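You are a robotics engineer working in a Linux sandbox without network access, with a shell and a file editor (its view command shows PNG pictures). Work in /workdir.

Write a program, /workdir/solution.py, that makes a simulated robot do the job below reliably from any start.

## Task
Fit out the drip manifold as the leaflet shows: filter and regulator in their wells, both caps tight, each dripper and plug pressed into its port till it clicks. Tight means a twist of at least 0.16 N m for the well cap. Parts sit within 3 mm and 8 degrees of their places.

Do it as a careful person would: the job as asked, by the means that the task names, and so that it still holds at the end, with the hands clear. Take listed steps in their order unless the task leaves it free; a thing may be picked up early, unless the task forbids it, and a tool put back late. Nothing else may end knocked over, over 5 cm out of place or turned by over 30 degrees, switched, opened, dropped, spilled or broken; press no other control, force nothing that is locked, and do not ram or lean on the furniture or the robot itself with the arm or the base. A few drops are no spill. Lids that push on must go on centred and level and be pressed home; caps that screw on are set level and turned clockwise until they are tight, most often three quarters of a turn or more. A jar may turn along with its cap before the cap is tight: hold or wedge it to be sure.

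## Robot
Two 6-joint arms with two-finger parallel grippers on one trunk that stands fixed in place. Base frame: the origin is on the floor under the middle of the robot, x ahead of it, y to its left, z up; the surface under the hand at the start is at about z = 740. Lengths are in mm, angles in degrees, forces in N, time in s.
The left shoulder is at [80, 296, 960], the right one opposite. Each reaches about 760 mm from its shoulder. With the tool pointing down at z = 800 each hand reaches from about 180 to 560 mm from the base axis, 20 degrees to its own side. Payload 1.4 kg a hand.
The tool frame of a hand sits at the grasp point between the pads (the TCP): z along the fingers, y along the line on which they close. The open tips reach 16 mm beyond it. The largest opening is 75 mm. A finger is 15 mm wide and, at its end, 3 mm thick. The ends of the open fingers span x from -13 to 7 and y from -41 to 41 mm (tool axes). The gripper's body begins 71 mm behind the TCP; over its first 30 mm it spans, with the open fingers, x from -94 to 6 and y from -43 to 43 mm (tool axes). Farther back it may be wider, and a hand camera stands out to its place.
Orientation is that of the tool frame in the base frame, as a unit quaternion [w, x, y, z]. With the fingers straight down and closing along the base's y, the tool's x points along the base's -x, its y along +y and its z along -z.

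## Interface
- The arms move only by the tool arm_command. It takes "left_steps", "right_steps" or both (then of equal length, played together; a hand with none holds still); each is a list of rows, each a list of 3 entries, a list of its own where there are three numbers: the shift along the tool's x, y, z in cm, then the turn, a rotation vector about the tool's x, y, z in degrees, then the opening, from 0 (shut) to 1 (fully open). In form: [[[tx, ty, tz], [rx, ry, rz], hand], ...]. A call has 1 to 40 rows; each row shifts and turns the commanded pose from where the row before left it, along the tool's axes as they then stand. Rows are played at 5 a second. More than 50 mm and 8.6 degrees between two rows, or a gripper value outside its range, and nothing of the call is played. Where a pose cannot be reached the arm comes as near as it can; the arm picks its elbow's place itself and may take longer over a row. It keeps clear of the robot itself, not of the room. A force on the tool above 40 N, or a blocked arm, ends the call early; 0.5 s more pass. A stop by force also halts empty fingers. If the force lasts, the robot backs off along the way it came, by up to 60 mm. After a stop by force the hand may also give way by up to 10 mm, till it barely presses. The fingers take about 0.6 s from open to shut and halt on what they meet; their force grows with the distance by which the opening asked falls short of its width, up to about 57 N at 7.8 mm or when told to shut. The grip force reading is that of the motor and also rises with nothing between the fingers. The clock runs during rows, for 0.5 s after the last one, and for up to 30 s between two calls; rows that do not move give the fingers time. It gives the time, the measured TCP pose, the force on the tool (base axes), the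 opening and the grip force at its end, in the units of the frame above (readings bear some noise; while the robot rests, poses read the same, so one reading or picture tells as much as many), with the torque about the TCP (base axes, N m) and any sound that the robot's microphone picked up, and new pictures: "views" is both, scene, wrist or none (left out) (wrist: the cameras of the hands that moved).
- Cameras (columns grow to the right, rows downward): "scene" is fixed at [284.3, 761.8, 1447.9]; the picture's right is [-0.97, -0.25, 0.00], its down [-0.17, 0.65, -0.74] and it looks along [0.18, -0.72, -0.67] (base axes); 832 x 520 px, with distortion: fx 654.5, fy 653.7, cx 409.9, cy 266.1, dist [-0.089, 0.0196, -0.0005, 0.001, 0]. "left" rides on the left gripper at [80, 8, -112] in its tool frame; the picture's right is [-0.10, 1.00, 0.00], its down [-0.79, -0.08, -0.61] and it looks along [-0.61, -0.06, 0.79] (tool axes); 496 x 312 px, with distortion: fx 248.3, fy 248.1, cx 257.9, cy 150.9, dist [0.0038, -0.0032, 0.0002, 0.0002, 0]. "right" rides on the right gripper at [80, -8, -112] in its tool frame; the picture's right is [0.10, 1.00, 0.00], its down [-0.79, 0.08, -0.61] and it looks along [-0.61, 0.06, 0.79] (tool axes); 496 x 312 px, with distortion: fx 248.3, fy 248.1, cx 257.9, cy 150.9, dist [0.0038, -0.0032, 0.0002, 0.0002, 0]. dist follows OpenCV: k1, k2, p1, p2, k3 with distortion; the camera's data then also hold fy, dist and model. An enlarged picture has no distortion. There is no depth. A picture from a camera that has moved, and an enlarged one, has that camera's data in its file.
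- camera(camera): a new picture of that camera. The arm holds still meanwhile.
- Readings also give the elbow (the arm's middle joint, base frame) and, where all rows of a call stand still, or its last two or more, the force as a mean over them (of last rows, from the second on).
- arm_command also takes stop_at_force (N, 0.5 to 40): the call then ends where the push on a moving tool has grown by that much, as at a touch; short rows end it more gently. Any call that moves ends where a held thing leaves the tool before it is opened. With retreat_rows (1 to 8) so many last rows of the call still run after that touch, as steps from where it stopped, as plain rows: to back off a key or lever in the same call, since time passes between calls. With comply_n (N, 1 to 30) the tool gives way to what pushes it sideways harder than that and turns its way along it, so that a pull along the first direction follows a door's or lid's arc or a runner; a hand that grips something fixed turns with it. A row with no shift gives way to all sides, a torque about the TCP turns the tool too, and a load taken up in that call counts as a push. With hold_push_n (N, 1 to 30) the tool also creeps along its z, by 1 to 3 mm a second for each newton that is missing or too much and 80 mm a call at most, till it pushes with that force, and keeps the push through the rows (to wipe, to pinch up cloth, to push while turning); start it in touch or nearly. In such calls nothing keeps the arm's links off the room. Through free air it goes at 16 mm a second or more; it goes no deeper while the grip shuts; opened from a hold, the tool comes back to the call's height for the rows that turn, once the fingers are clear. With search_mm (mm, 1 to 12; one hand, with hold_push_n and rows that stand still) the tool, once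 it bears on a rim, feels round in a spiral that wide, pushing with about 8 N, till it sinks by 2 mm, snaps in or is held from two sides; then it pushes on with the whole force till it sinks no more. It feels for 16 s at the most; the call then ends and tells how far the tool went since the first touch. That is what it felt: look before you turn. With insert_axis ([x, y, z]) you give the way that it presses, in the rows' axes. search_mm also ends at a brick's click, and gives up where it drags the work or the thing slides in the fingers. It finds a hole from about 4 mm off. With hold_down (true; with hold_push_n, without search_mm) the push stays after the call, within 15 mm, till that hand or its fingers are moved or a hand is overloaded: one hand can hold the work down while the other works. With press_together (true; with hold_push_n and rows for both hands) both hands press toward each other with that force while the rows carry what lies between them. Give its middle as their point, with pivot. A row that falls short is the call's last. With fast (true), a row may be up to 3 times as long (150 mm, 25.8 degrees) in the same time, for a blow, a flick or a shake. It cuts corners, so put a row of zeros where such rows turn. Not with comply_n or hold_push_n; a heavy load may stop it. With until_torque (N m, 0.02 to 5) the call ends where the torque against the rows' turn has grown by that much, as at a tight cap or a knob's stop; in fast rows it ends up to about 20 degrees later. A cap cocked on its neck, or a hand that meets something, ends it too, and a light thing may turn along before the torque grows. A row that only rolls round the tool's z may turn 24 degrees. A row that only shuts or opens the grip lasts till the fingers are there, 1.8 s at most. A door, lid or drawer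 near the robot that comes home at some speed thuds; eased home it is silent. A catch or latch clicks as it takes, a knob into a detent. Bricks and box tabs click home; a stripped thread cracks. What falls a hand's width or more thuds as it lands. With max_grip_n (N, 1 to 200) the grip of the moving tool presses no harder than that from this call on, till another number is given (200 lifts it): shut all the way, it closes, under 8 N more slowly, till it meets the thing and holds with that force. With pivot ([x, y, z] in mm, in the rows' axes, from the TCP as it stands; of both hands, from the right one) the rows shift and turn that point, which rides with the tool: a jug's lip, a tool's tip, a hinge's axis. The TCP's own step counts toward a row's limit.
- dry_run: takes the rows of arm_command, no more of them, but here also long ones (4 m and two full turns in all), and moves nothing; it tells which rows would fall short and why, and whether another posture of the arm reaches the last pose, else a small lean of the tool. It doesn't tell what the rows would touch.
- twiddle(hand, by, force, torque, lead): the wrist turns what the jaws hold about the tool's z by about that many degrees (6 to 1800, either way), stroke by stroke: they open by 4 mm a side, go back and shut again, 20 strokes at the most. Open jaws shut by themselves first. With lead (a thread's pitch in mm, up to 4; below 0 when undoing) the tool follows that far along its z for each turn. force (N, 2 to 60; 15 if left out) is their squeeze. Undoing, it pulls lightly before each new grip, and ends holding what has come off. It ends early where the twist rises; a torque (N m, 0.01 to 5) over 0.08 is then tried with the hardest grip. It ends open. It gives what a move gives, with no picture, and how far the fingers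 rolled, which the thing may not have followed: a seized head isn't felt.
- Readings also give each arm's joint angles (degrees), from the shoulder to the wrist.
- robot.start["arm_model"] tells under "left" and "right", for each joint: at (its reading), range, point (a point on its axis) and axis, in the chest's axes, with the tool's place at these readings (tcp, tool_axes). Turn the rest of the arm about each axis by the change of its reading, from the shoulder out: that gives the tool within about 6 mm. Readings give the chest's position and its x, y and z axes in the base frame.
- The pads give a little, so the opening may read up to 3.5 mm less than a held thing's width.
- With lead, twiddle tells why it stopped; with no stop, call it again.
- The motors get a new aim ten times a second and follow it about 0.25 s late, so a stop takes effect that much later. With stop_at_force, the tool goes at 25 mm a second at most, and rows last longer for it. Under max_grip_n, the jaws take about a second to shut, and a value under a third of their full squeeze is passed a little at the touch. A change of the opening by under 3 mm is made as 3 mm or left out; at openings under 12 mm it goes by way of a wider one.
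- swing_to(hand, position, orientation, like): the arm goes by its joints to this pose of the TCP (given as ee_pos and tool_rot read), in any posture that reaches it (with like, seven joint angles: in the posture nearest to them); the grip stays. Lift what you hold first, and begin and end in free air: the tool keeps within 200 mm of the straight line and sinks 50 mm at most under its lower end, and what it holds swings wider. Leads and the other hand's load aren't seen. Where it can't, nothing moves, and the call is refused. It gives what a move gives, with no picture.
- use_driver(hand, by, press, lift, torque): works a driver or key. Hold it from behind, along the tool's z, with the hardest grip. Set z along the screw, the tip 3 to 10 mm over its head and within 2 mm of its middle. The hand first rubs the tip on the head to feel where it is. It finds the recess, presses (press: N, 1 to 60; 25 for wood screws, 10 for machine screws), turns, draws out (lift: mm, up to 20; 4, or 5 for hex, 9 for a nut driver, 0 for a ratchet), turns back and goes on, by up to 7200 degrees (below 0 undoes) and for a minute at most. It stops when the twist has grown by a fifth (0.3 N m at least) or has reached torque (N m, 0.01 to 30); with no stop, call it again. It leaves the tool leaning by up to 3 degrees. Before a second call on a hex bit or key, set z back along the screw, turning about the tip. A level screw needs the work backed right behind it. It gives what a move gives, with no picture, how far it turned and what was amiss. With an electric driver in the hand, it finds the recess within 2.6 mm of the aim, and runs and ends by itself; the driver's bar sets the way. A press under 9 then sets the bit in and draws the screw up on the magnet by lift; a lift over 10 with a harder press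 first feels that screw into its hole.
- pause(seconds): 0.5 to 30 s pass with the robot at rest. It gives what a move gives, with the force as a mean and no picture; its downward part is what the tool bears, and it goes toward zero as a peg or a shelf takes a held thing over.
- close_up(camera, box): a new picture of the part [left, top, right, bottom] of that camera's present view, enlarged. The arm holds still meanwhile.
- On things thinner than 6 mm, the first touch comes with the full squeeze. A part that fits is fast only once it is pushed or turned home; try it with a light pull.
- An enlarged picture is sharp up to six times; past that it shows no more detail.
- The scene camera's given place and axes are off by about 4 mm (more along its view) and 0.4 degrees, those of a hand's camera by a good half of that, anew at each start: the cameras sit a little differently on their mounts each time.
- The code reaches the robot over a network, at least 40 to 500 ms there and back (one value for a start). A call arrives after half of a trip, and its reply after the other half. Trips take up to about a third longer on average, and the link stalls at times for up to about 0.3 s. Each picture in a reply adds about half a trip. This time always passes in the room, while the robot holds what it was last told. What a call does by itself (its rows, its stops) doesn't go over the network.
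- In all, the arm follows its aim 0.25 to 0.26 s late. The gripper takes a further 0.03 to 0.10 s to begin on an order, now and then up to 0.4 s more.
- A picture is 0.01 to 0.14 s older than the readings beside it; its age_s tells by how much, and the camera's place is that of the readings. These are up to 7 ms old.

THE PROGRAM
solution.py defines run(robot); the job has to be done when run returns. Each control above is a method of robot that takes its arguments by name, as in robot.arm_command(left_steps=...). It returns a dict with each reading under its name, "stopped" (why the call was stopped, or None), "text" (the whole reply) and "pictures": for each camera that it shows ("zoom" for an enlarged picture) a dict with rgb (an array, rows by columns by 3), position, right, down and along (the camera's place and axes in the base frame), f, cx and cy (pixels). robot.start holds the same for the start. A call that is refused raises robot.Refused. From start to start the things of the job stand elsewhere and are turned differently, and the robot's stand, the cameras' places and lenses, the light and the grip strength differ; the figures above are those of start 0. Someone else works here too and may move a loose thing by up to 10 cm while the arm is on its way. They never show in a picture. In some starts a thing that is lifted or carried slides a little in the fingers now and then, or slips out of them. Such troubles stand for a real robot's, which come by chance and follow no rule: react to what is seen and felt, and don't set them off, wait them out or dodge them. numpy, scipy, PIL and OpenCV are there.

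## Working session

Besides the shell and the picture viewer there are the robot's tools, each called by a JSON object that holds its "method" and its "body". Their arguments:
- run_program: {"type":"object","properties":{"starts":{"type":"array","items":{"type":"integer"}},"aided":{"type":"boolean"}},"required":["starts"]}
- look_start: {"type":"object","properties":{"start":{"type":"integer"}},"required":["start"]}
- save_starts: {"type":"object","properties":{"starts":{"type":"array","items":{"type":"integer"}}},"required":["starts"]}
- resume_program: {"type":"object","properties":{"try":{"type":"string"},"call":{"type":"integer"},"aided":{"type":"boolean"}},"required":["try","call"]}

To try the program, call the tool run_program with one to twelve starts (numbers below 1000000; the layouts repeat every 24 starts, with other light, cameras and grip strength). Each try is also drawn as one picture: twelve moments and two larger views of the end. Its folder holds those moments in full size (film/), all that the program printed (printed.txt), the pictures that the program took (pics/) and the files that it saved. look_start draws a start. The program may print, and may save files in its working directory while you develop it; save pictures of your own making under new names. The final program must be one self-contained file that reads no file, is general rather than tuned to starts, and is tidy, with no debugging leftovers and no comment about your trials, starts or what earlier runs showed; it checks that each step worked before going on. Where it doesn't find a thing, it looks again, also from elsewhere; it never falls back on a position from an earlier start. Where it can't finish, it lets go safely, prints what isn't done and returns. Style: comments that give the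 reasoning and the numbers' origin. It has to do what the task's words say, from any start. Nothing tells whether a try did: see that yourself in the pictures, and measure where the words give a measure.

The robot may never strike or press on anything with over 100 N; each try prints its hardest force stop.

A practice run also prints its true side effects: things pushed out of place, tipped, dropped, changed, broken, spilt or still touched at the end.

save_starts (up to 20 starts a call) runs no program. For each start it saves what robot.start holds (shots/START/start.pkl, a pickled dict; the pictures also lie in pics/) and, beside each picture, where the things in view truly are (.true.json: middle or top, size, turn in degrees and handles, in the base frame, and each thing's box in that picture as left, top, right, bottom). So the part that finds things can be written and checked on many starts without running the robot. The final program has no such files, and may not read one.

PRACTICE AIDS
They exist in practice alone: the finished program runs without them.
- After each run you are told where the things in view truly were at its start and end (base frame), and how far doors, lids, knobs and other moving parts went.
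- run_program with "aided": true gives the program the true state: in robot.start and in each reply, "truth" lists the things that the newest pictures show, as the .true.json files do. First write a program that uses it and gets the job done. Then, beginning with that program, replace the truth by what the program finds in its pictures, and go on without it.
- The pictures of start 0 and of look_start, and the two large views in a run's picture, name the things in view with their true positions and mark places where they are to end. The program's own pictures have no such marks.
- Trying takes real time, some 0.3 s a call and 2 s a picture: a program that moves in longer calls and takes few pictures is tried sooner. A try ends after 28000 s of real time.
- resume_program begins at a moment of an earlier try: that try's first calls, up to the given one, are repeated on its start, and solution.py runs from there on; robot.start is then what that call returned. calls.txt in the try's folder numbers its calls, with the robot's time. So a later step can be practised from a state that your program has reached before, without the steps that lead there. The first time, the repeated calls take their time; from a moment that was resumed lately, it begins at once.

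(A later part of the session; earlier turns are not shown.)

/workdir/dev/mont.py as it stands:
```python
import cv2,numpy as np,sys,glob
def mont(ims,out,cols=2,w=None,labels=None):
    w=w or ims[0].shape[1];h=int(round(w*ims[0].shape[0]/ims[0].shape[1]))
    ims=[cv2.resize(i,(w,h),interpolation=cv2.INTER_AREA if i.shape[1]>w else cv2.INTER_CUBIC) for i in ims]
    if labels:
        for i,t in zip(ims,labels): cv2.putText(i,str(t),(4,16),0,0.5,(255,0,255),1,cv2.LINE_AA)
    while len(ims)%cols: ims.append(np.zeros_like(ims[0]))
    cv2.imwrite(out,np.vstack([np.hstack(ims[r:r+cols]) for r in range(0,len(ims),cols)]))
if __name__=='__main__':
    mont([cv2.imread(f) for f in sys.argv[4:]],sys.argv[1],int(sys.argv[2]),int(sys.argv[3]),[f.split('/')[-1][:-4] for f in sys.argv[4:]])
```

```bash
cd /workdir; grep -vE "rest |sight|CHANGED" runs/026_start50/log.txt | cut -c1-190 | head -60; echo; grep -vE "sight|CHANGED" runs/026_start70/log.txt | cut -c1-190 | sed -n '12,34p'
```

```text
 139.4 #48 BEARINGS missing [] M [480.98 -52.86] -0.1
 139.4 #48   arm left [ 5.57 -4.47 -3.22] [24. -3. -1.] [-0.8  0.5  0.6  6.   2.  -1. ]
 139.4 #48   arm right [ 2.08  2.34 -0.76] [-14.  -3.   0.] [-0.  -0.1 -0.1 -3.2 -0.8 -1.5]
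 139.4 #48 PICK plug [ 603. -109.  749.] 0.60 right L30 sl0 g120 sk0 open40 q[ 16.  71.  48.  37.  17. -31.]
 189.4 #62   inhand True q 0.64 moved [-0.8  0.6  1.7] 0.5 deg w 16.8 ERR [ 2.3  2.1 -0.3] -1 o028
 189.4 #62   picked w 16.8/18.0 F 59 vs plan [5.21 0.6  1.62] 0.8 deg
 189.4 #62 SET DOWN [ 314. -169.  749.]
 197.6 #63     sd w17 [ 318. -183.  802.] TRUE [316.0, -181.0, 788.0] y-150 t90
 199.4 #64     sd w17 [ 317. -181.  773.] TRUE [315.0, -179.0, 758.0] y-149 t90
 201.2 #65     sd w17 [ 320. -182.  764.] TRUE [317.0, -177.0, 749.0] y-149 t90
 202.7 #66     sd w17 [ 320. -180.  764.] TRUE [317.0, -177.0, 749.0] y-149 t90
 204.1 #67     sd w29 [ 320. -180.  762.] TRUE [317.0, -177.0, 749.0] y-150 t90
 206.2 #68     sd w29 [ 324. -178.  807.] TRUE [317.0, -177.0, 749.0] y-150 t90
 207.2 #70 PICK filter [316. 258. 767.] 0.79 left L-45 sl0 g-45 sk0 open46 q[ 25.  39. 126.  45. -36. -48.]
 239.9 #80   inhand True q 0.89 moved [ 2.  -0.2 -3.5] 0.6 deg w 23.0 ERR [-1.8  0.4  2.3] -0 o031
 239.9 #80   picked w 23.0/24.0 F 58 vs plan [ 3.63  0.22 -3.62] 0.6 deg
 239.9 #80 INSERT filter [481.  65.] 0.87 left L-45 sl1 gNone skNone open34 q[-50.  54.  81.  51.  43.  81.]
 254.2 #84   inhand True q 0.92 moved [-0.1  0.1 -0. ] 0.5 deg w 23.0 ERR [ 0.1 -0.9  0.1] 0 o032
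 259.9 #87   push 1.5 [ 1.3 -1.1 36.6] -> [ 0.4 -0.6 29.9] tilt 0.1 TRUE [481.0, 67.0, 831.0] y108 t1 [-2.9, 4.7, 2.6]
 262.3 #88   push 3 [ 0.4 -0.6 29.9] -> [ 1.2  1.  19.9] tilt 2.6 TRUE [480.0, 66.0, 825.0] y107 t4 [-2.9, 0.5, 12.4]
 264.4 #89   push 6 [ 1.2  1.  19.9] -> [ 1.4  0.8 13.7] tilt 2.5 TRUE [480.0, 66.0, 820.0] y108 t4 [-3.9, -0.7, 11.7]
 265.6 #90   push 1.5 [ 1.4  0.8 13.7] -> [ 1.1  2.2 15. ] tilt 2.9 TRUE [480.0, 66.0, 819.0] y108 t4 [-4.0, -0.5, 7.7]
 265.6 #91   inhand True q 0.93 moved [0.2 0.  0.4] 0.9 deg w 22.8 ERR [ 0.7  3.3 -5.1] -0 o034
 274.3 #96   inserted tries 1 fast False TRUE [480.0, 66.0, 819.0] y108 t4
 279.3 #98   sits True filter q 0.72 e 86 [ 0.4  1.2 27.4] tilt 3.8 TRUE [480.0, 66.0, 819.0] y108 t4 o037
 279.3 #98 PRESS filter
 283.4 #100   sits False filter q 0.41 e 37 [ 0.2  0.2 27.7] tilt 2.9 TRUE [480.0, 66.0, 819.0] y108 t4 o039
 283.4 #100 SETBACK in press : the filter doesn't seem to sit right
 287.4 #102   sits True filter q 0.75 e 86 [ 0.4  1.2 27.4] tilt 3.8 TRUE [480.0, 66.0, 819.0] y108 t4 o041
 290.1 #104   sits True filter q 0.72 e 90 [ 0.4  1.1 27.5] tilt 3.8 TRUE [480.0, 66.0, 819.0] y108 t4 o043
 290.1 #104 PRESS filter
 293.9 #106   sits False filter q 0.44 e 46 [ 0.2  0.3 27.7] tilt 3.0 TRUE [480.0, 66.0, 819.0] y108 t4 o045
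 293.9 #106 SETBACK in press : the filter doesn't seem to sit right
 297.8 #108   sits True filter q 0.77 e 89 [ 0.4  1.1 27.5] tilt 3.7 TRUE [480.0, 66.0, 819.0] y108 t4 o047
 300.5 #110   sits True filter q 0.73 e 90 [ 0.4  1.1 27.5] tilt 3.8 TRUE [480.0, 66.0, 819.0] y108 t4 o049
 300.5 #110 PRESS filter
 304.5 #112   sits False filter q 0.45 e 51 [ 0.2  0.4 27.6] tilt 3.1 TRUE [480.0, 66.0, 819.0] y108 t4 o051
 304.5 #112 SETBACK in press : the filter doesn't seem to sit right
 308.4 #114   sits True filter q 0.73 e 86 [ 0.4  1.1 27.4] tilt 3.7 TRUE [480.0, 66.0, 819.0] y108 t4 o053
 311.1 #116   sits True filter q 0.74 e 88 [ 0.4  1.  27.5] tilt 3.7 TRUE [480.0, 66.0, 819.0] y108 t4 o055
 311.1 #116 PRESS filter
 315.2 #118   sits False filter q 0.42 e 40 [ 0.3  0.3 27.6] tilt 3.0 TRUE [480.0, 66.0, 819.0] y108 t4 o057
 315.2 #118 SETBACK in press : the filter doesn't seem to sit right
 319.4 #120   sits True filter q 0.75 e 90 [ 0.4  1.2 27.5] tilt 3.8 TRUE [480.0, 66.0, 819.0] y108 t4 o059
 322.1 #122   sits True filter q 0.73 e 87 [ 0.4  1.1 27.5] tilt 3.8 TRUE [480.0, 66.0, 819.0] y108 t4 o061
 322.1 #122 PRESS filter
 326.0 #124   sits False filter q 0.39 e 20 [ 0.3  0.1 27.7] tilt 2.7 TRUE [480.0, 66.0, 819.0] y108 t4 o063
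 326.0 #124 SETBACK in press : the filter doesn't seem to sit right
 329.9 #126   sits True filter q 0.72 e 87 [ 0.4  1.1 27.5] tilt 3.8 TRUE [480.0, 66.0, 819.0] y108 t4 o065
 332.7 #128   sits True filter q 0.69 e 85 [ 0.5  1.1 27.5] tilt 3.7 TRUE [480.0, 66.0, 819.0] y108 t4 o067
 332.7 #128 PRESS filter
 336.6 #130   sits False filter q 0.39 e 30 [ 0.4  0.1 27.8] tilt 2.9 TRUE [480.0, 66.0, 819.0] y108 t4 o069
 336.6 #130 SETBACK in press : the filter doesn't seem to sit right
 345.5 #131 END real 322 s cpu 64 s pics 56

  14.3 #23 rest filter q 0.71 at [466.3 -41.2 767.3] yaw -161 tilt 0.1 | TRUE err [0.3 7.8 0.3] yaw 162.0 tilt 0 o012
  14.3 #23 rest plug q 0.42 at [516.5 -14.3 748.9] yaw 16 tilt 54.0 | TRUE err [283.5 300.7  -0.1] yaw 69.0 tilt 90 o013
  14.3 #25 rest plug q 0.20 at [ 527.  -729.3  749. ] yaw -126 tilt 89.9 | TRUE err [  27.  -260.3   -0. ] yaw 49.0 tilt 90 o014
  14.3 #26 rest plug q 0.56 at [ 535.9 -715.1  749.1] yaw -9 tilt 90.1 | TRUE err [  35.9 -246.1    0.1] yaw 49.0 tilt 90 o015
 124.6 #54 BEARINGS missing [] M [ 410.65 -331.92] -44.8
 124.6 #54   arm left [ 1.63 11.55 -1.67] [11. -7. -4.] [-0.1 -0.3  0.1  3.9  0.  -4. ]
 124.6 #54   arm right [ 2.68  6.88 -3.06] [ 4. -5.  0.] [0.  0.2 0.3 0.8 0.2 4.8]
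 124.6 #54 RAKE plug [ 536. -715.  749.] 0.22 right [-48.  73.  52.  11.  24.   7.] lean 50 [-68.  18.]
 158.6 #58 rest plug q 0.45 at [ 544.2 -700.1  748.9] yaw -51 tilt 90.1 | TRUE err [  44.2 -231.1   -0.1] yaw 49.0 tilt 90 o028
 158.6 #58 SETBACK in rake : the plug lies otherwise than it seemed
 162.2 #59 RAKE plug [ 544. -700.  749.] 0.17 right [-53.  82.  52.  -5.  46.  60.] lean 65 [-70.   0.]
 181.4 #61 rest plug q 0.26 at [ 550.9 -712.1  749.1] yaw 39 tilt 90.0 | TRUE err [  50.9 -243.1    0.1] yaw 49.0 tilt 90 o029
 181.4 #61 SETBACK in look_again : a plug isn't where it was
 181.4 #61 SEEK ['plug']
 181.4 #61 SETBACK in seek : the right arm finds no clear way
 181.4 #61 SEEK ['plug']
 181.4 #61 SETBACK in seek : the right arm finds no clear way
 181.4 #61 SEEK ['plug']
 181.4 #61 SETBACK in seek : the right arm finds no clear way
 181.4 #61 SEEK ['plug']
 181.4 #61 SETBACK in seek : the right arm finds no clear way
 181.4 #61 SEEK ['plug']
 181.4 #61 SETBACK in seek : the right arm finds no clear way
```

```bash
cd /workdir; grep -n "SETBACK" runs/026_start61/log.txt | head -4; awk '/PICK blue/{f=1} f' runs/026_start61/log.txt | grep -vE "sight|CHANGED|push" | cut -c1-170 | head -60
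```

```text
318:1828.1 #917 SETBACK in pick_up : the blue dripper lies otherwise than it seemed
324:1902.1 #933 SETBACK in look_again : a blue dripper isn't where it was
329:1938.3 #943 SETBACK in look_again : a blue dripper isn't where it was
331:2056.2 #985 SETBACK in fetch : no blue dripper is to be seen
1703.3 #866 PICK blue dripper [ 411. -290.  751.] 0.74 right L-25 sl-0 g65 sk0 open44 q[ 22.  41. 114.  29. -24. -82.]
1726.5 #870 rest blue dripper q 0.81 at [ 412.1 -289.8  751.3] yaw 104 tilt 89.9 | TRUE err [-4.9  0.2  0.3] yaw 104.0 tilt 90 o124
1739.6 #878   inhand True q 0.76 moved [-0.   0.8 -0.2] 0.4 deg w 20.8 ERR [-0.4  0.6  0.1] 0 o125
1739.6 #878   picked w 20.8/22.0 F 57 vs plan [-0.47  0.36  1.15] 1.2 deg
1739.6 #878 INSERT blue dripper [501. -53.] 0.84 right L65 sl-1 gNone skNone open32 q[ 40.  39. 121. -38. -35.  19.]
1750.1 #881   inhand True q 0.49 moved [-0.  -0.1 -0.1] 0.3 deg w 20.8 ERR [-0.4 -0.8 -0. ] 0 o126
1759.5 #887   inhand False q 0.49 moved [0. 0. 0.] 0.0 deg w 20.8 ERR [ 0.8  1.6 -0.5] -1 o128
1766.0 #892   inserted tries 1 fast False TRUE [506.0, -52.0, 797.0] y180 t0
1766.0 #892 PRESS blue dripper
1771.3 #894   sits True blue dripper q 0.74 e 98 [-0.  0.  1.] tilt 0.3 TRUE [506.0, -52.0, 797.0] y180 t0 o131
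1793.2 #907    < arm_command  ['heard: snap']
1799.8 #912   sits True blue dripper q 0.78 e 109 [-0.1  0.1 -0.1] tilt 0.2 TRUE [506.0, -52.0, 796.0] y179 t0 o133
1799.8 #912 PICK blue dripper [387.  89. 751.] 0.36 left L20 sl-0 g110 sk45 open47 q[-35.  33. 117.  12.   6. -18.]
1828.1 #917 rest blue dripper q 0.78 at [390.6  97.5 751. ] yaw -136 tilt 90.0 | TRUE err [-5.4 -0.5  0. ] yaw -46.0 tilt 90 o135
1828.1 #917 SETBACK in pick_up : the blue dripper lies otherwise than it seemed
1828.1 #917 RAKE blue dripper [391.  98. 751.] 0.17 right [ 44.  49. 101. -14.  24.   9.] lean 50 [-18. -68.]
1861.0 #922 rest blue dripper q 0.83 at [390.2  96.7 751. ] yaw -136 tilt 90.0 | TRUE err [-5.8 -1.3  0. ] yaw -46.0 tilt 90 o136
1874.7 #928 rest blue dripper q 0.89 at [373.6  39.9 753.3] yaw 132 tilt 134.3 | TRUE err [-4.4 -0.1  0.3] yaw 74.0 tilt 135 o137
1874.7 #928 PICK blue dripper [374.  40. 753.] 0.84 left L19 sl0 g-115 sk0 open44 q[-40.  37. 110.  15.  -3.   7.]
1902.1 #933 rest blue dripper q 0.00 at [373.6  39.9 751. ] yaw 0 tilt 90.0 | TRUE err [ 78.6 -99.1  -2. ] yaw 74.0 tilt 135 o138
1902.1 #933 SETBACK in look_again : a blue dripper isn't where it was
1902.1 #933 SEEK ['blue dripper']
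1919.8 #941 rest blue dripper q 0.91 at [229.2 213.  753.1] yaw 129 tilt 134.2 | TRUE err [-3.8  1.   0.1] yaw 74.0 tilt 135 o139
1919.8 #941 PICK blue dripper [229. 213. 753.] 0.52 left L-35 sl2 g110 sk-30 open48 q[ 14.  31. 151.  15. -32. -65.]
1938.3 #943 rest blue dripper q 0.02 at [251.6 213.9 751. ] yaw 15 tilt 90.0 | TRUE err [ 67.6 -56.1  -2. ] yaw 74.0 tilt 135 o140
1938.3 #943 SETBACK in look_again : a blue dripper isn't where it was
1938.3 #943 SEEK ['blue dripper']
2056.2 #985 SETBACK in fetch : no blue dripper is to be seen
2056.2 #985 SEEK ['blue dripper']
2175.6 #1027 SETBACK in fetch : no blue dripper is to be seen
2175.6 #1027 SEEK ['blue dripper']
2298.9 #1069 SETBACK in fetch : no blue dripper is to be seen
2298.9 #1069 SEEK ['blue dripper']
2421.6 #1111 SETBACK in fetch : no blue dripper is to be seen
2421.6 #1111 SEEK ['blue dripper']
2541.3 #1153 SETBACK in fetch : no blue dripper is to be seen
2541.3 #1153 SEEK ['blue dripper']
2663.8 #1195 SETBACK in fetch : no blue dripper is to be seen
2670.6 #1196 END real 1893 s cpu 222 s pics 256
```

```bash
cd /workdir; for s in 66 48 52 55 61 69; do echo == $s; grep -E "PICK|SET DOWN| sd |RAKE|SETBACK|rest " runs/026_start$s/log.txt | awk '/PICK/{p=$0} /SET DOWN/{print p; c=9} /RAKE/{c=3} c>0{print; c--; if($0~/rest/&&sd){c=0;sd=0}; if($0~/ sd /)sd=1}' | grep -vE "sd w(17|21|23|40) .*(7[7-9].|80.)\.\] " | sed -e 's/TRUE//; s/ open.*//; s/  */ /g' | cut -c1-125 | head -44; done
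```

```text
== 66
 125.3 #49 RAKE plug [656. -33. 749.] 0.24 right [ 22. 76. 42. 29. 23. -90.] lean 40 [-35. -61.]
 158.7 #54 rest plug q 0.00 at [655.8 -33. 749. ] yaw 0 tilt 90.0 | err [39.8 45. 0. ] yaw -80.0 tilt 90 o027
 158.7 #54 SETBACK in look_again : a plug isn't where it was
 968.1 #534 PICK red dripper [ 630. -190. 751.] 0.41 right L45 sl0 g-45 sk30
1006.4 #551 SET DOWN [ 340. -284. 751.]
1012.1 #552 sd w24 [ 332. -304. 797.] [329.0, -302.0, 791.0] y179 t90
1013.5 #553 sd w24 [ 338. -307. 768.] [335.0, -304.0, 761.0] y176 t90
1014.9 #554 sd w24 [ 338. -305. 759.] [333.0, -303.0, 751.0] y179 t90
1016.0 #555 sd w24 [ 338. -307. 759.] [334.0, -303.0, 751.0] y180 t90
1017.6 #556 sd w37 [ 338. -307. 759.] [332.0, -303.0, 751.0] y-180 t90
1019.4 #557 sd w37 [ 350. -311. 806.] [374.0, -306.0, 751.0] y179 t90
1020.2 #559 rest red dripper q 0.00 at [ 340. -300. 751.] yaw 0 tilt 90.0 | err [-34. 6. 0.] yaw 179.0 tilt 90 o078
1152.0 #641 PICK green dripper [ 597. -311. 751.] 0.80 right L-25 sl0 g-115 sk0
1175.3 #652 SET DOWN [ 348. -173. 751.]
1186.4 #654 sd w21 [ 338. -160. 768.] [331.0, -163.0, 760.0] y30 t90
1187.9 #655 sd w21 [ 340. -161. 759.] [331.0, -163.0, 751.0] y31 t90
1189.1 #656 sd w21 [ 340. -161. 759.] [331.0, -163.0, 751.0] y31 t90
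1190.3 #657 sd w33 [ 340. -161. 759.] [331.0, -162.0, 751.0] y31 t90
1192.3 #658 sd w33 [ 346. -158. 803.] [335.0, -159.0, 751.0] y31 t90
1193.1 #660 rest green dripper q 0.85 at [ 342.3 -156.8 751. ] yaw 121 tilt 90.0 | err [ 7.3 2.2 -0. ] yaw 31.0 tilt 90 o102
1372.2 #760 PICK blue dripper [596. 86. 751.] 0.45 left L30 sl0 g120 sk-30
1413.2 #777 SET DOWN [420. 304. 751.]
1421.1 #778 sd w24 [412. 319. 795.] [405.0, 319.0, 791.0] y6 t90
1422.4 #779 sd w24 [416. 315. 767.] [409.0, 320.0, 763.0] y15 t90
1423.8 #780 sd w24 [418. 317. 757.] [410.0, 319.0, 751.0] y172 t90
1425.0 #781 sd w24 [419. 317. 756.] [411.0, 319.0, 751.0] y-143 t90
1426.2 #782 sd w36 [422. 315. 757.] [409.0, 319.0, 751.0] y-180 t90
1427.9 #783 sd w36 [427. 315. 802.] [413.0, 319.0, 751.0] y0 t90
1428.7 #785 rest blue dripper q 0.90 at [422.4 320.5 749.8] yaw 90 tilt 89.9 | err [ 9.4 1.5 -1.2] yaw 0.0 tilt 90 o125
1506.7 #829 RAKE plug [ 461. -159. 749.] 0.24 left [-58. 76. 40. 46. 16. 109.] lean 25 [-68. 18.]
1549.2 #833 rest plug q 0.60 at [ 460.9 -157.7 749. ] yaw -15 tilt 90.2 | err [6.9 2.3 0. ] yaw 165.0 tilt 90 o136
1561.1 #838 rest plug q 0.00 at [ 401.5 -146.1 749. ] yaw -103 tilt 90.0 | err [11.5 7.9 0. ] yaw 77.0 tilt 90 o137
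1581.4 #843 PICK plug [ 398. -152. 749.] 0.67 right L5 sl-0 g95 sk0
1620.8 #852 SET DOWN [ 334. -331. 749.]
1628.7 #854 sd w17 [ 337. -318. 765.] [330.0, -323.0, 758.0] y150 t90
1630.2 #855 sd w17 [ 340. -318. 757.] [333.0, -323.0, 749.0] y150 t90
1631.4 #856 sd w17 [ 340. -319. 757.] [333.0, -323.0, 749.0] y150 t90
1633.0 #857 sd w29 [ 340. -319. 758.] [332.0, -323.0, 749.0] y150 t90
1634.8 #858 sd w29 [ 346. -318. 804.] [358.0, -337.0, 749.0] y-30 t90
1635.6 #860 rest plug q 0.80 at [ 363. -333.9 748.9] yaw 60 tilt 89.9 | err [ 5. 3.1 -0.1] yaw -30.0 tilt 90 o142
1700.1 #898 PICK plug [623. -75. 750.] 0.36 right L40 sl-0 g-50 sk-30
1729.3 #913 SET DOWN [ 460. -372. 749.]
1736.0 #914 sd w20 [ 457. -348. 795.] [457.0, -363.0, 787.0] y-171 t90
1737.3 #915 sd w20 [ 451. -350. 767.] [449.0, -366.0, 759.0] y-171 t90
== 48
 123.0 #48 PICK plug [397. -44. 749.] 0.06 left L53 sl7 g-50 sk-60
 168.2 #68 SET DOWN [354. 329. 749.]
 175.4 #69 sd w25 [351. 342. 788.] [353.0, 342.0, 780.0] y141 t92
 177.0 #70 sd w25 [361. 342. 770.] [361.0, 343.0, 761.0] y150 t90
 178.8 #71 sd w25 [359. 346. 759.] [359.0, 343.0, 749.0] y150 t90
 180.0 #72 sd w25 [359. 344. 759.] [359.0, 343.0, 749.0] y150 t90
 181.3 #73 sd w37 [360. 344. 758.] [359.0, 343.0, 749.0] y151 t90
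 183.1 #74 sd w37 [367. 348. 805.] [359.0, 343.0, 749.0] y151 t90
 183.9 #76 rest plug q 0.61 at [358.2 339.3 748.9] yaw 60 tilt 89.8 | err [-0.8 -3.7 -0.1] yaw 151.0 tilt 90 o029
1235.5 #696 PICK green dripper [ 640. -234. 751.] 0.42 right L50 sl-0 g140 sk-30
1258.7 #708 SET DOWN [ 328. -153. 751.]
1266.0 #710 sd w24 [ 315. -144. 770.] [315.0, -135.0, 758.0] y30 t90
1267.3 #711 sd w24 [ 321. -144. 774.] [319.0, -134.0, 761.0] y33 t91
1268.9 #712 sd w24 [ 327. -143. 765.] [327.0, -135.0, 753.0] y32 t91
1270.1 #713 sd w24 [ 333. -143. 767.] [334.0, -134.0, 755.0] y32 t91
1271.7 #714 sd w36 [ 332. -142. 767.] [334.0, -135.0, 751.0] y29 t90
1274.6 #717 rest green dripper q 0.88 at [ 333.4 -138.9 750.2] yaw 120 tilt 89.9 | err [-0.6 -3.9 -0.8] yaw 29.0 tilt 90 o108
1443.7 #817 PICK blue dripper [622. -19. 751.] 0.39 right L45 sl0 g-45 sk-30
1481.4 #830 SET DOWN [328. 133. 751.]
1487.2 #831 sd w24 [316. 111. 792.] [320.0, 122.0, 788.0] y88 t89
1488.8 #832 sd w24 [321. 109. 765.] [320.0, 123.0, 761.0] y57 t89
1490.4 #833 sd w24 [318. 116. 757.] [322.0, 126.0, 751.0] y-147 t90
1491.6 #834 sd w24 [323. 116. 758.] [324.0, 128.0, 753.0] y-133 t91
1492.9 #835 sd w37 [322. 116. 758.] [324.0, 129.0, 751.0] y149 t90
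1494.7 #836 sd w37 [326. 121. 802.] [324.0, 129.0, 751.0] y149 t90
1495.5 #838 rest blue dripper q 0.89 at [323.3 123.2 750.2] yaw -121 tilt 90.1 | err [-0.7 -5.8 -0.8] yaw 149.0 tilt 90 o131
1723.3 #956 PICK plug [ 534. -104. 749.] 0.70 right L25 sl-0 g-65 sk0
1747.4 #965 SET DOWN [331. 6. 749.]
1753.0 #966 sd w16 [305. -11. 796.] [315.0, 0.0, 787.0] y110 t88
1754.5 #967 sd w16 [312. -9. 771.] [320.0, 3.0, 762.0] y113 t89
1756.1 #968 sd w16 [308. -6. 761.] [320.0, 2.0, 750.0] y113 t89
1757.3 #969 sd w16 [310. -7. 761.] [320.0, 2.0, 750.0] y113 t89
1758.6 #970 sd w28 [311. -7. 760.] [320.0, 1.0, 749.0] y120 t90
1760.4 #971 sd w28 [316. -1. 808.] [320.0, 1.0, 749.0] y120 t90
1761.2 #973 rest plug q 0.66 at [318.7 -3.4 749.1] yaw -151 tilt 90.4 | err [-1.3 -4.4 0.1] yaw 120.0 tilt 90 o155
== 52
1137.2 #629 PICK green dripper [ 226. -318. 751.] 0.52 right L-35 sl0 g-125 sk30
1166.3 #642 SET DOWN [307. -72. 751.]
1171.0 #643 sd w24 [319. -79. 797.] [324.0, -91.0, 792.0] y-120 t90
1173.1 #644 sd w24 [324. -74. 768.] [328.0, -84.0, 762.0] y-120 t90
1174.4 #645 sd w24 [318. -83. 765.] [322.0, -92.0, 758.0] y-119 t90
1175.6 #646 sd w24 [321. -79. 769.] [324.0, -89.0, 762.0] y-115 t91
1177.3 #647 sd w24 [317. -80. 757.] [322.0, -89.0, 751.0] y-121 t90
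1178.6 #648 sd w24 [317. -79. 757.] [322.0, -88.0, 751.0] y-121 t90
1179.9 #649 sd w36 [319. -78. 758.] [322.0, -88.0, 751.0] y-120 t90
1182.0 #650 sd w36 [319. -83. 798.] [322.0, -88.0, 751.0] y-120 t90
1340.5 #743 PICK blue dripper [ 321. -462. 751.] 0.43 right L0 sl0 g-90 sk75
1366.7 #754 SET DOWN [312. -67. 751.]
1377.0 #755 sd w30 [313. -83. 798.] [318.0, -89.0, 795.0] y27 t91
1378.9 #756 sd w30 [321. -83. 763.] [326.0, -89.0, 758.0] y35 t89
1380.6 #757 sd w30 [322. -85. 756.] [325.0, -90.0, 751.0] y34 t89
1381.9 #758 sd w30 [321. -83. 756.] [325.0, -90.0, 751.0] y34 t89
1383.0 #759 sd w42 [321. -83. 756.] [325.0, -90.0, 751.0] y31 t90
1384.9 #760 sd w42 [324. -81. 796.] [325.0, -90.0, 751.0] y31 t90
1385.8 #762 rest blue dripper q 0.88 at [320.9 -82.3 750.5] yaw -60 tilt 90.0 | err [-4.1 7.7 -0.5] yaw 31.0 tilt 90 o120
1554.3 #859 PICK plug [ 452. -459. 749.] 0.83 right L-0 sl0 g90 sk0
1577.1 #867 SET DOWN [ 320. -212. 749.]
1587.0 #869 sd w17 [ 320. -203. 766.] [324.0, -210.0, 759.0] y1 t90
1588.8 #870 sd w17 [ 319. -200. 756.] [323.0, -209.0, 749.0] y1 t90
1590.1 #871 sd w17 [ 320. -201. 756.] [323.0, -209.0, 749.0] y2 t90
1591.4 #872 sd w29 [ 320. -201. 756.] [325.0, -209.0, 749.0] y1 t90
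1593.5 #873 sd w29 [ 324. -200. 801.] [325.0, -209.0, 749.0] y1 t90
1594.4 #875 rest plug q 0.64 at [ 319.5 -200.1 749.1] yaw 91 tilt 89.8 | err [-5.5 8.9 0.1] yaw 1.0 tilt 90 o143
== 55
1202.7 #620 PICK green dripper [594. -47. 753.] 0.42 right L15 sl15 g-75 sk0
1228.0 #628 SET DOWN [ 328. -213. 751.]
1237.8 #631 sd w21 [ 316. -196. 761.] [318.0, -204.0, 751.0] y30 t90
1239.1 #632 sd w21 [ 316. -197. 761.] [318.0, -204.0, 751.0] y30 t90
1241.3 #633 sd w32 [ 316. -197. 762.] [317.0, -204.0, 751.0] y30 t90
1243.5 #634 sd w32 [ 323. -193. 808.] [321.0, -202.0, 751.0] y29 t90
1244.4 #636 rest green dripper q 0.88 at [ 321.4 -199.3 750.7] yaw 119 tilt 90.1 | err [ 0.4 2.7 -0.3] yaw 29.0 tilt 90 o093
1361.1 #705 PICK green dripper [585. -7. 751.] 0.56 right L30 sl-0 g-60 sk0
1388.3 #718 SET DOWN [292. -67. 751.]
1398.0 #720 sd w21 [304. -87. 764.] [299.0, -79.0, 760.0] y17 t93
1399.7 #721 sd w21 [301. -84. 757.] [298.0, -79.0, 751.0] y17 t93
1401.1 #722 sd w21 [303. -85. 757.] [298.0, -79.0, 751.0] y17 t93
1402.4 #723 sd w32 [299. -86. 757.] [297.0, -79.0, 751.0] y25 t90
1404.4 #724 sd w33 [306. -85. 802.] [297.0, -79.0, 751.0] y25 t90
1405.3 #726 rest green dripper q 0.92 at [295.4 -77.9 750.6] yaw -64 tilt 90.1 | err [-1.6 1.1 -0.4] yaw 25.0 tilt 90 o106
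1869.0 #947 PICK plug [ 620. -114. 749.] 0.70 right L40 sl0 g130 sk0
1903.6 #964 SET DOWN [314. 109. 749.]
1909.3 #965 sd w16 [315. 116. 794.] [323.0, 119.0, 786.0] y145 t91
1910.9 #966 sd w16 [317. 114. 769.] [323.0, 118.0, 761.0] y150 t90
1912.8 #967 sd w16 [319. 117. 760.] [324.0, 121.0, 750.0] y153 t89
1914.2 #968 sd w16 [318. 118. 759.] [323.0, 122.0, 750.0] y154 t89
1915.7 #969 sd w28 [318. 117. 759.] [324.0, 123.0, 749.0] y150 t90
1917.6 #970 sd w28 [319. 119. 803.] [324.0, 123.0, 749.0] y150 t90
1918.6 #972 rest plug q 0.79 at [319.4 122.4 748.5] yaw 60 tilt 90.0 | err [-4.6 -0.6 -0.5] yaw 150.0 tilt 90 o152
== 61
 145.4 #50 RAKE plug [676. -47. 749.] 0.24 right [20. 79. 42. 20. -2. 93.] lean 40 [-68. -18.]
 172.4 #53 rest plug q 0.65 at [675. -47.6 748.3] yaw -26 tilt 90.4 | err [-7. -0.6 -0.7] yaw 155.0 tilt 90 o031
 186.6 #59 rest plug q 0.83 at [608.1 -55.6 748.8] yaw -54 tilt 90.1 | err [-4.9 -0.6 -0.2] yaw -143.0 tilt 90 o032
1226.7 #628 PICK red dripper [ 619. -188. 751.] 0.71 right L45 sl0 g135 sk0
1264.3 #640 SET DOWN [292. 107. 751.]
1272.6 #642 sd w21 [298. 119. 768.] [303.0, 119.0, 759.0] y11 t90
1274.3 #643 sd w21 [302. 121. 761.] [304.0, 122.0, 751.0] y-63 t89
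1275.7 #644 sd w21 [298. 123. 761.] [303.0, 123.0, 751.0] y-73 t89
1277.0 #645 sd w33 [298. 123. 761.] [305.0, 122.0, 751.0] y-27 t90
1279.2 #646 sd w33 [299. 127. 805.] [305.0, 122.0, 751.0] y-27 t90
1280.2 #648 rest red dripper q 0.79 at [300.2 122.2 750.8] yaw 63 tilt 89.9 | err [-4.8 0.2 -0.2] yaw -27.0 tilt 90 o086
1543.0 #778 PICK green dripper [ 486. -280. 751.] 0.84 right L-0 sl0 g90 sk0
1570.4 #792 SET DOWN [ 320. -284. 751.]
1578.7 #794 sd w21 [ 316. -300. 767.] [321.0, -300.0, 761.0] y-31 t90
1582.1 #796 sd w21 [ 316. -301. 758.] [321.0, -299.0, 751.0] y-12 t90
1583.4 #797 sd w21 [ 316. -302. 758.] [321.0, -299.0, 751.0] y-12 t90
1584.8 #798 sd w33 [ 316. -302. 757.] [323.0, -299.0, 751.0] y0 t90
1586.8 #799 sd w33 [ 318. -301. 800.] [323.0, -299.0, 751.0] y0 t90
1587.8 #801 rest green dripper q 0.87 at [ 317.5 -298.5 750.2] yaw -90 tilt 89.9 | err [-5.5 0.5 -0.8] yaw 0.0 tilt 90 o112
1828.1 #917 RAKE blue dripper [391. 98. 751.] 0.17 right [ 44. 49. 101. -14. 24. 9.] lean 50 [-18. -68.]
1861.0 #922 rest blue dripper q 0.83 at [390.2 96.7 751. ] yaw -136 tilt 90.0 | err [-5.8 -1.3 0. ] yaw -46.0 tilt 90 o136
1874.7 #928 rest blue dripper q 0.89 at [373.6 39.9 753.3] yaw 132 tilt 134.3 | err [-4.4 -0.1 0.3] yaw 74.0 tilt 135 o137
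== 69
 143.1 #48 RAKE plug [ 749. -328. 749.] 0.23 right [ -2. 81. 41. 15. 12. -102.] lean 45 [-68. -18.]
 173.4 #52 rest plug q 0.69 at [ 748.7 -328.6 748. ] yaw 63 tilt 90.3 | err [ 1.7 9.4 -1. ] yaw -119.0 tilt 90 o027
 186.8 #58 rest plug q 0.27 at [ 725.4 -315.8 749. ] yaw -111 tilt 90.0 | err [ 9.4 34.2 -0. ] yaw 177.0 tilt 90 o028
1110.9 #593 PICK red dripper [ 531. -284. 753.] 0.33 right L20 sl14 g-120 sk45
1137.9 #608 SET DOWN [ 272. -267. 751.]
1147.7 #609 sd w24 [ 278. -272. 798.] [271.0, -290.0, 792.0] y29 t90
1149.5 #610 sd w24 [ 293. -264. 768.] [285.0, -283.0, 761.0] y30 t90
1150.7 #611 sd w24 [ 284. -271. 767.] [277.0, -288.0, 759.0] y29 t90
1152.1 #612 sd w24 [ 283. -269. 759.] [275.0, -290.0, 751.0] y29 t90
1153.3 #613 sd w24 [ 282. -271. 759.] [274.0, -291.0, 751.0] y29 t90
1154.6 #614 sd w36 [ 282. -272. 759.] [273.0, -291.0, 751.0] y29 t90
1156.6 #615 sd w36 [ 282. -273. 800.] [273.0, -291.0, 751.0] y29 t90
1157.4 #617 rest red dripper q 0.86 at [ 275.8 -282.3 750.8] yaw -61 tilt 90.0 | err [ 2.8 8.7 -0.2] yaw 29.0 tilt 90 o083
1231.5 #664 PICK green dripper [378. -20. 751.] 0.84 right L20 sl0 g110 sk0
1256.4 #673 SET DOWN [ 340. -256. 751.]
1262.3 #674 sd w20 [ 338. -241. 801.] [334.0, -250.0, 793.0] y179 t90
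1264.1 #675 sd w20 [ 339. -241. 765.] [334.0, -250.0, 756.0] y-179 t90
1265.7 #676 sd w20 [ 339. -240. 760.] [334.0, -251.0, 751.0] y179 t90
1267.0 #677 sd w20 [ 339. -241. 760.] [334.0, -251.0, 751.0] y179 t90
1269.0 #678 sd w32 [ 339. -241. 760.] [334.0, -251.0, 751.0] y179 t90
1271.1 #679 sd w32 [ 347. -241. 805.] [338.0, -251.0, 751.0] y0 t90
1271.9 #681 rest green dripper q 0.90 at [ 341.6 -241.5 750.4] yaw 89 tilt 89.9 | err [ 3.6 9.5 -0.6] yaw 0.0 tilt 90 o096
1350.6 #731 PICK green dripper [ 637. -283. 751.] 0.49 right L20 sl8 g-70 sk0
1370.0 #741 SET DOWN [ 340. -224. 751.]
1379.0 #743 sd w21 [ 338. -246. 769.] [334.0, -248.0, 762.0] y4 t90
1380.9 #744 sd w21 [ 339. -247. 759.] [334.0, -248.0, 751.0] y-4 t90
1382.1 #745 sd w21 [ 339. -245. 760.] [334.0, -248.0, 751.0] y-4 t90
1384.1 #746 sd w33 [ 339. -245. 759.] [336.0, -248.0, 751.0] y1 t90
1386.0 #747 sd w33 [ 345. -245. 806.] [340.0, -248.0, 751.0] y1 t90
1386.8 #749 rest green dripper q 0.88 at [ 343. -238.5 750.5] yaw -89 tilt 90.0 | err [ 3. 9.5 -0.5] yaw 1.0 tilt 90 o109
1476.9 #806 PICK blue dripper [ 608. -170. 751.] 0.82 right L25 sl-0 g-65 sk0
1504.1 #817 SET DOWN [ 340. -224. 751.]
1511.5 #819 sd w21 [ 341. -246. 768.] [337.0, -248.0, 762.0] y142 t90
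1513.1 #820 sd w21 [ 339. -247. 758.] [334.0, -250.0, 751.0] y-160 t90
1514.3 #821 sd w21 [ 339. -247. 758.] [334.0, -250.0, 751.0] y-141 t90
1516.4 #822 sd w33 [ 339. -247. 758.] [332.0, -250.0, 751.0] y-180 t90
1518.4 #823 sd w33 [ 348. -248. 806.] [370.0, -249.0, 751.0] y1 t90
1519.2 #825 rest blue dripper q 0.06 at [ 361.4 -241.4 751. ] yaw 13 tilt 90.0 | err [-8.6 7.6 0. ] yaw 1.0 tilt 90 o122
1600.3 #871 PICK blue dripper [ 597. -240. 751.] 0.67 right L10 sl-7 g100 sk0
1624.8 #883 SET DOWN [ 340. -256. 751.]
1630.8 #884 sd w20 [ 343. -236. 803.] [339.0, -248.0, 794.0] y0 t90
1632.6 #885 sd w20 [ 339. -240. 772.] [335.0, -251.0, 762.0] y4 t91
1634.2 #886 sd w20 [ 340. -236. 762.] [335.0, -248.0, 751.0] y4 t90
1635.4 #887 sd w20 [ 340. -236. 762.] [335.0, -248.0, 751.0] y4 t90
```

```bash
cd /workdir; rm -f v/a.jpg; python dev/mont.py v/a.jpg 3 520 runs/026_start70/o015* runs/026_start70/o028* runs/026_start70/o013* runs/026_start50/o037* runs/026_start50/o039* runs/026_start70/pics/000_scene.png; sed -n '/^def evidence/,/^def /p;/^def fit_resting_part/,/^def /p' src/4*.py; grep -n "GOOD_FIT.*=" src/*.py
```

```text
def evidence(view, body, others):
    """The length (mm) of a body's edges that a picture has right where they belong, less a share of those
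    that it lacks. Unlike the share of edges found, it doesn't favour a pose that shows few edges."""
    points, tangents, change = edge_model(view, body, others, 0.6)
    if len(points) < 5:
        return 0.0
    pixels, normals = edge_normals(view, points, tangents)
    off, clear = find_edges(view, pixels, normals, change, 2.0)
    length = 0.6 * norm(view.project(points + tangents) - pixels) / view.scale(points)
    found = np.minimum(clear / 0.35, 1) * np.exp(-(off / 1.2) ** 2)
    return length @ (found - np.where(norm(change) < 0.3, 0.25, 0.4))


def fit_edges(views, body, freedom, others=Body(), reach=2.0, gap=1.5, start=np.eye(4)):
def fit_resting_part(view, kind, near, others):
    """The pose of a part that rests near a point, on the bench or on one of the other things."""
    places = kind.resting_poses(np.r_[near[:2], BENCH_Z], 15)
    lift = near[2] - apply(places[0], kind.middle)[2]
    tried, fits = [], [(0, Fit(places[0], 0.0), 0)]
    for score, place, ray in match_part(view, kind, [raised(place, lift) for place in places], others, 0.7 * kind.height):
        if len(tried) == 4 or score < 0.3:
            break
        if any(angle(place[:3, 2], axis) < 25 for axis in tried):
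            continue
        tried.append(place[:3, 2])
        old = apply(place, kind.middle)
        for level in (0, BOARD_TOP, BLOCK_TOP, BODY_TOP):
            middle = view.eye + ray * (old[2] - lift + level - view.eye[2]) / min(ray[2], -1e-3)
            if level and others.distance(np.array([(*middle[:2], BENCH_Z + level - 1)]), 9)[0] > 4:
                continue
            fit = refit(view, kind, pose(middle - old) @ place, (4, 4, 0.7), (0.3, 0.3, 8), others)
            fits.append((score + fit.quality + 0.25 * (kind.rests_as_usual(place) and not level), fit, level))
    _, fits, levels = zip(*sorted(fits, key=lambda each: -each[0]))
    if tried and kind in (PLUG, CAP):
        fits = [turn_round(view, kind, fits[0].place, BENCH_Z + levels[0], others)]
    best = fits[0]
    # It may lean on something. From near by, its size tells its distance, so it needn't rest on a level.
    if tried and best.quality < GOOD_FIT and norm(near - view.eye) < 350:
        leaning = best_fit(refit(view, kind, fit.place, 6, 15, others, 4) for fit in fits[:4])
        if leaning.quality > GOOD_FIT + 0.15 and apply(leaning.place, kind.middle)[2] > BENCH_Z + kind.radius - 4:
            best = leaning
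    # A model that mostly lies behind a finger or outside the picture fits too easily.
    in_view = view.shows(apply(best.place, cube(kind.middle, 0.7 * kind.solid.bounds[1]))).mean()
    return Fit(best.place, best.quality * min(1, in_view / 0.75))


def turn_round(view, kind, place, level, others):
src/45_finding.py:4:GOOD_FIT = 0.5      # share of a model's edges that a picture must bear out to find a thing
```

View /workdir/v/a.jpg

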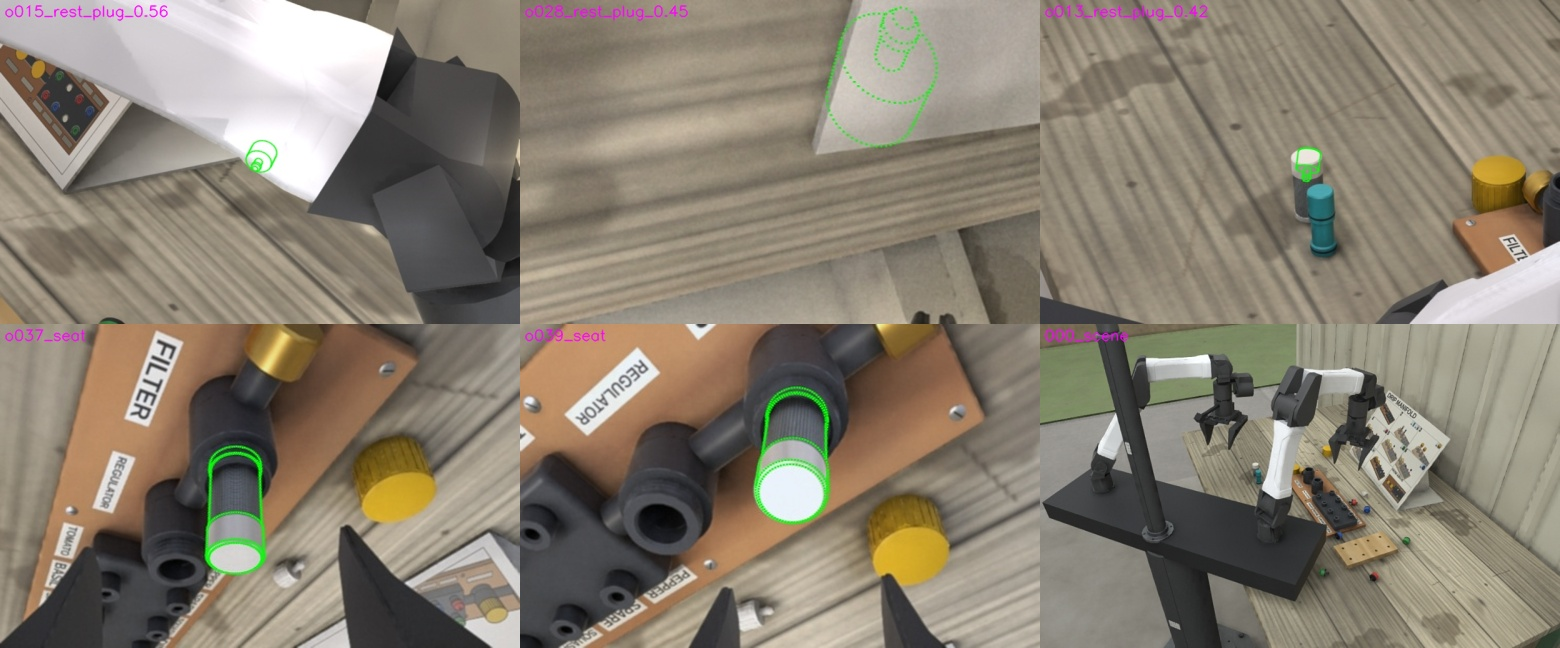

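```bash
cd /workdir/dev; cat n1.py; cat n2.py; cat common.py | head -40; ls -la ../v/*.pkl ../runs/026*/views.pkl | awk '{print $5,$9}'; df -h /workdir | tail -1
```

```text
# collect rest views with truth in the run's world frame
from common import *
import re
KEY={'red dripper':'red dripper','green dripper':'green dripper','blue dripper':'blue dripper','plug':'blanking plug','filter':'mesh filter','regulator':'pressure regulator','cap':'well cap'}
out=[]
for run in sorted(glob.glob('/workdir/runs/*/views.pkl')):
    run=os.path.dirname(run);f=open(run+'/views.pkl','rb');W=None;n=0;last=None
    s=int(run.split('start')[1])
    while True:
        try:d=pickle.load(f)
        except Exception:break
        if d['tag']!='rest' or not d.get('truth') or not hasattr(d['pic'],'tobytes'): continue
        key=d['pic'].tobytes()[-200:]+d['kind'].encode()
        if key==last: continue
        last=key
        pl=[p for nme,dd,p in d['others'][1]]
        M=pl[1];W=M@inv(trueM(s));W[2,3]=0
        T=[t for t in d['truth'] if t['name']==KEY[d['kind']]]
        if not T: continue
        t=min(T,key=lambda t:norm(apply(W,t['centre'])-d['near']));d['true']=apply(W,t['centre']);d['ttilt']=t['tilt'];d['run']=os.path.basename(run);del d['truth']
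        out.append(d);n+=1
    if W is not None: print(os.path.basename(run),n,W[:2,3].round(),end='; ')
pickle.dump(out,open('/workdir/v/rest.pkl','wb'));print(len(out))
import collections;print(collections.Counter((d['kind'],norm(d['place'][:3,3]-d['near'])>600,norm(d['true']-d['near'])<35) for d in out))
# evaluate fit_resting_part on v/rest.pkl:  n2.py kindprefix [tag]
from common import *
from common import _unplain
from multiprocessing import Pool
D=[d for d in pickle.load(open('/workdir/v/rest.pkl','rb')) if d['run'][:3]>='020' and any(d['kind'].startswith(k) for k in sys.argv[1].split(','))]
seen={}
for d in D: seen.setdefault((d['run'].split('_')[1],d['kind'],tuple(d['place'][:3,3].round(-1)),tuple(d['near'].round(-1))),d)
D=list(seen.values())
def one(i):
    d=_unplain(D[i]);k=BYNAME[d['kind']];v=even_out(view_of(d),d['others']);t=time.time()
    f=fit_resting_part(v,k,d['near'],d['others']);e=apply(f.place,k.middle)-d['true'];real=norm(d['true']-d['near'])<35 or norm(e)<5;far=norm(v.eye-d['near'])>600
    ok=norm(e)<5 and abs(angle(f.place[:3,2],UP)-d['ttilt'])<20
    return i,real,far,f.quality,ok,e,angle(f.place[:3,2],UP),time.time()-t,cv2.imencode('.jpg',draw(v,k.at(f.place),1,1))[1]
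if __name__=='__main__':
    R=Pool(2).map(one,range(len(D)));os.system('rm -f /workdir/v/b_*');n=0
    for far in (0,1):
        S=[r for r in R if r[1] and r[2]==far]
        if S: print('far' if far else 'near',len(S),'right&good',sum(r[4] and r[3]>.5 for r in S),'right&fair',sum(r[4] and .35<r[3]<=.5 for r in S),'wrong&fair',sum((not r[4]) and r[3]>.35 for r in S),'missed',sum(r[3]<=.35 for r in S),'median q %.2f'%np.median([r[3] for r in S]))
    print('false',sum(not r[1] for r in R),'accepted',sum(not r[1] and r[3]>.5 for r in R),'time %.2f'%np.mean([r[7] for r in R]))
    for i,real,far,q,ok,e,tilt,t,im in R:
        if real and not(ok and q>(.5 if far else .4)) or not real and q>.45:
            print(i,D[i]['run'],D[i]['kind'],'real' if real else 'FALSE','far' if far else 'near','q %.2f'%q,e.round(),'tilt %.0f/%.0f'%(tilt,D[i]['ttilt']));open('/workdir/v/b_%03d.jpg'%i,'wb').write(im)
import pickle,json,glob,sys,time,os
for _f in sorted(glob.glob('/workdir/src/[0-9]*.py')): exec(compile(open(_f).read(),_f,'exec'))
from mont import mont
np.set_printoptions(precision=2,suppress=True,linewidth=170)
def things(s):
    T={}
    for c in ('scene','left','right'):
        for t in json.load(open(f'/workdir/shots/{s%24}/pics/000_{c}.true.json'))['things']: T[(t['name'],tuple(t['centre']))]=t
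    return list(T.values())
def trueM(s):
    b=[t for t in things(s) if t['name']=='dripper block'][0]
    return pose(np.array(b['centre'])-[0,0,9],rot(z=b['yaw']+90))@pose([-10,280,0])
def draw(v,B,s=1,gap=1.5,im=None,col=(0,255,0)):
    if im is None: im=cv2.resize(np.clip(v.rgb[:,:,::-1]*[118,135,145],0,255).astype(np.uint8),None,fx=s,fy=s,interpolation=cv2.INTER_CUBIC).copy()
    if B.pieces:
      X,_=B.edges(v.eye,gap)
      for u in v.project(X):
        if abs(u).max()<3000: cv2.circle(im,tuple((((u+.5)*s-.5)*16).astype(int)),9,col,-1,cv2.LINE_AA,4)
    return im
def undist(d):
    d=dict(d);K=np.array([[d['f'],0,d['cx']],[0,d['fy'],d['cy']],[0,0,1]]);K2=K.copy();K2[1,1]=d['f']
    d['rgb']=cv2.undistort(d['rgb'],K,np.array(d.pop('dist')),None,K2);return d
KIND={'red':RED_DRIPPER,'gre':GREEN_DRIPPER,'blu':BLUE_DRIPPER,'bla':PLUG,'mes':FILTER,'pre':REGULATOR,'wel':CAP}
def _unplain(x):
    if isinstance(x,dict): return {k:_unplain(v) for k,v in x.items()}
    if isinstance(x,tuple) and isinstance(x[0],str) and x[0]=='Freedom':
        f=Freedom.__new__(Freedom);f.__dict__=x[1];return f
    if isinstance(x,tuple) and isinstance(x[0],str) and x[0]=='Body':
        B=Body()
        for n,d,pl in x[1]:
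            if n=='Hull': s=Hull(d['c'],d['p'])
            else: s=globals()[n].__new__(globals()[n]);s.__dict__=d
            B.pieces.append((s,pl))
        return B
    return x
def kept(run,tag=None):
    f=open(f'{run}/views.pkl','rb')
    while True:
        try:d=pickle.load(f)
        except EOFError:return
28160463 ../runs/026_start48/views.pkl
14941167 ../runs/026_start50/views.pkl
28526571 ../runs/026_start52/views.pkl
31751029 ../runs/026_start55/views.pkl
28408192 ../runs/026_start61/views.pkl
31299838 ../runs/026_start66/views.pkl
35869637 ../runs/026_start69/views.pkl
8688796 ../runs/026_start70/views.pkl
105958 ../v/cal.pkl
27929977 ../v/hand.pkl
28436257 ../v/hand2.pkl
19607 ../v/hand2ref.pkl
415458310 ../v/rest.pkl
71134509 ../v/sman.pkl
81355190 ../v/wman.pkl
/dev/vda        252G  5.8G   76G   8% /
```

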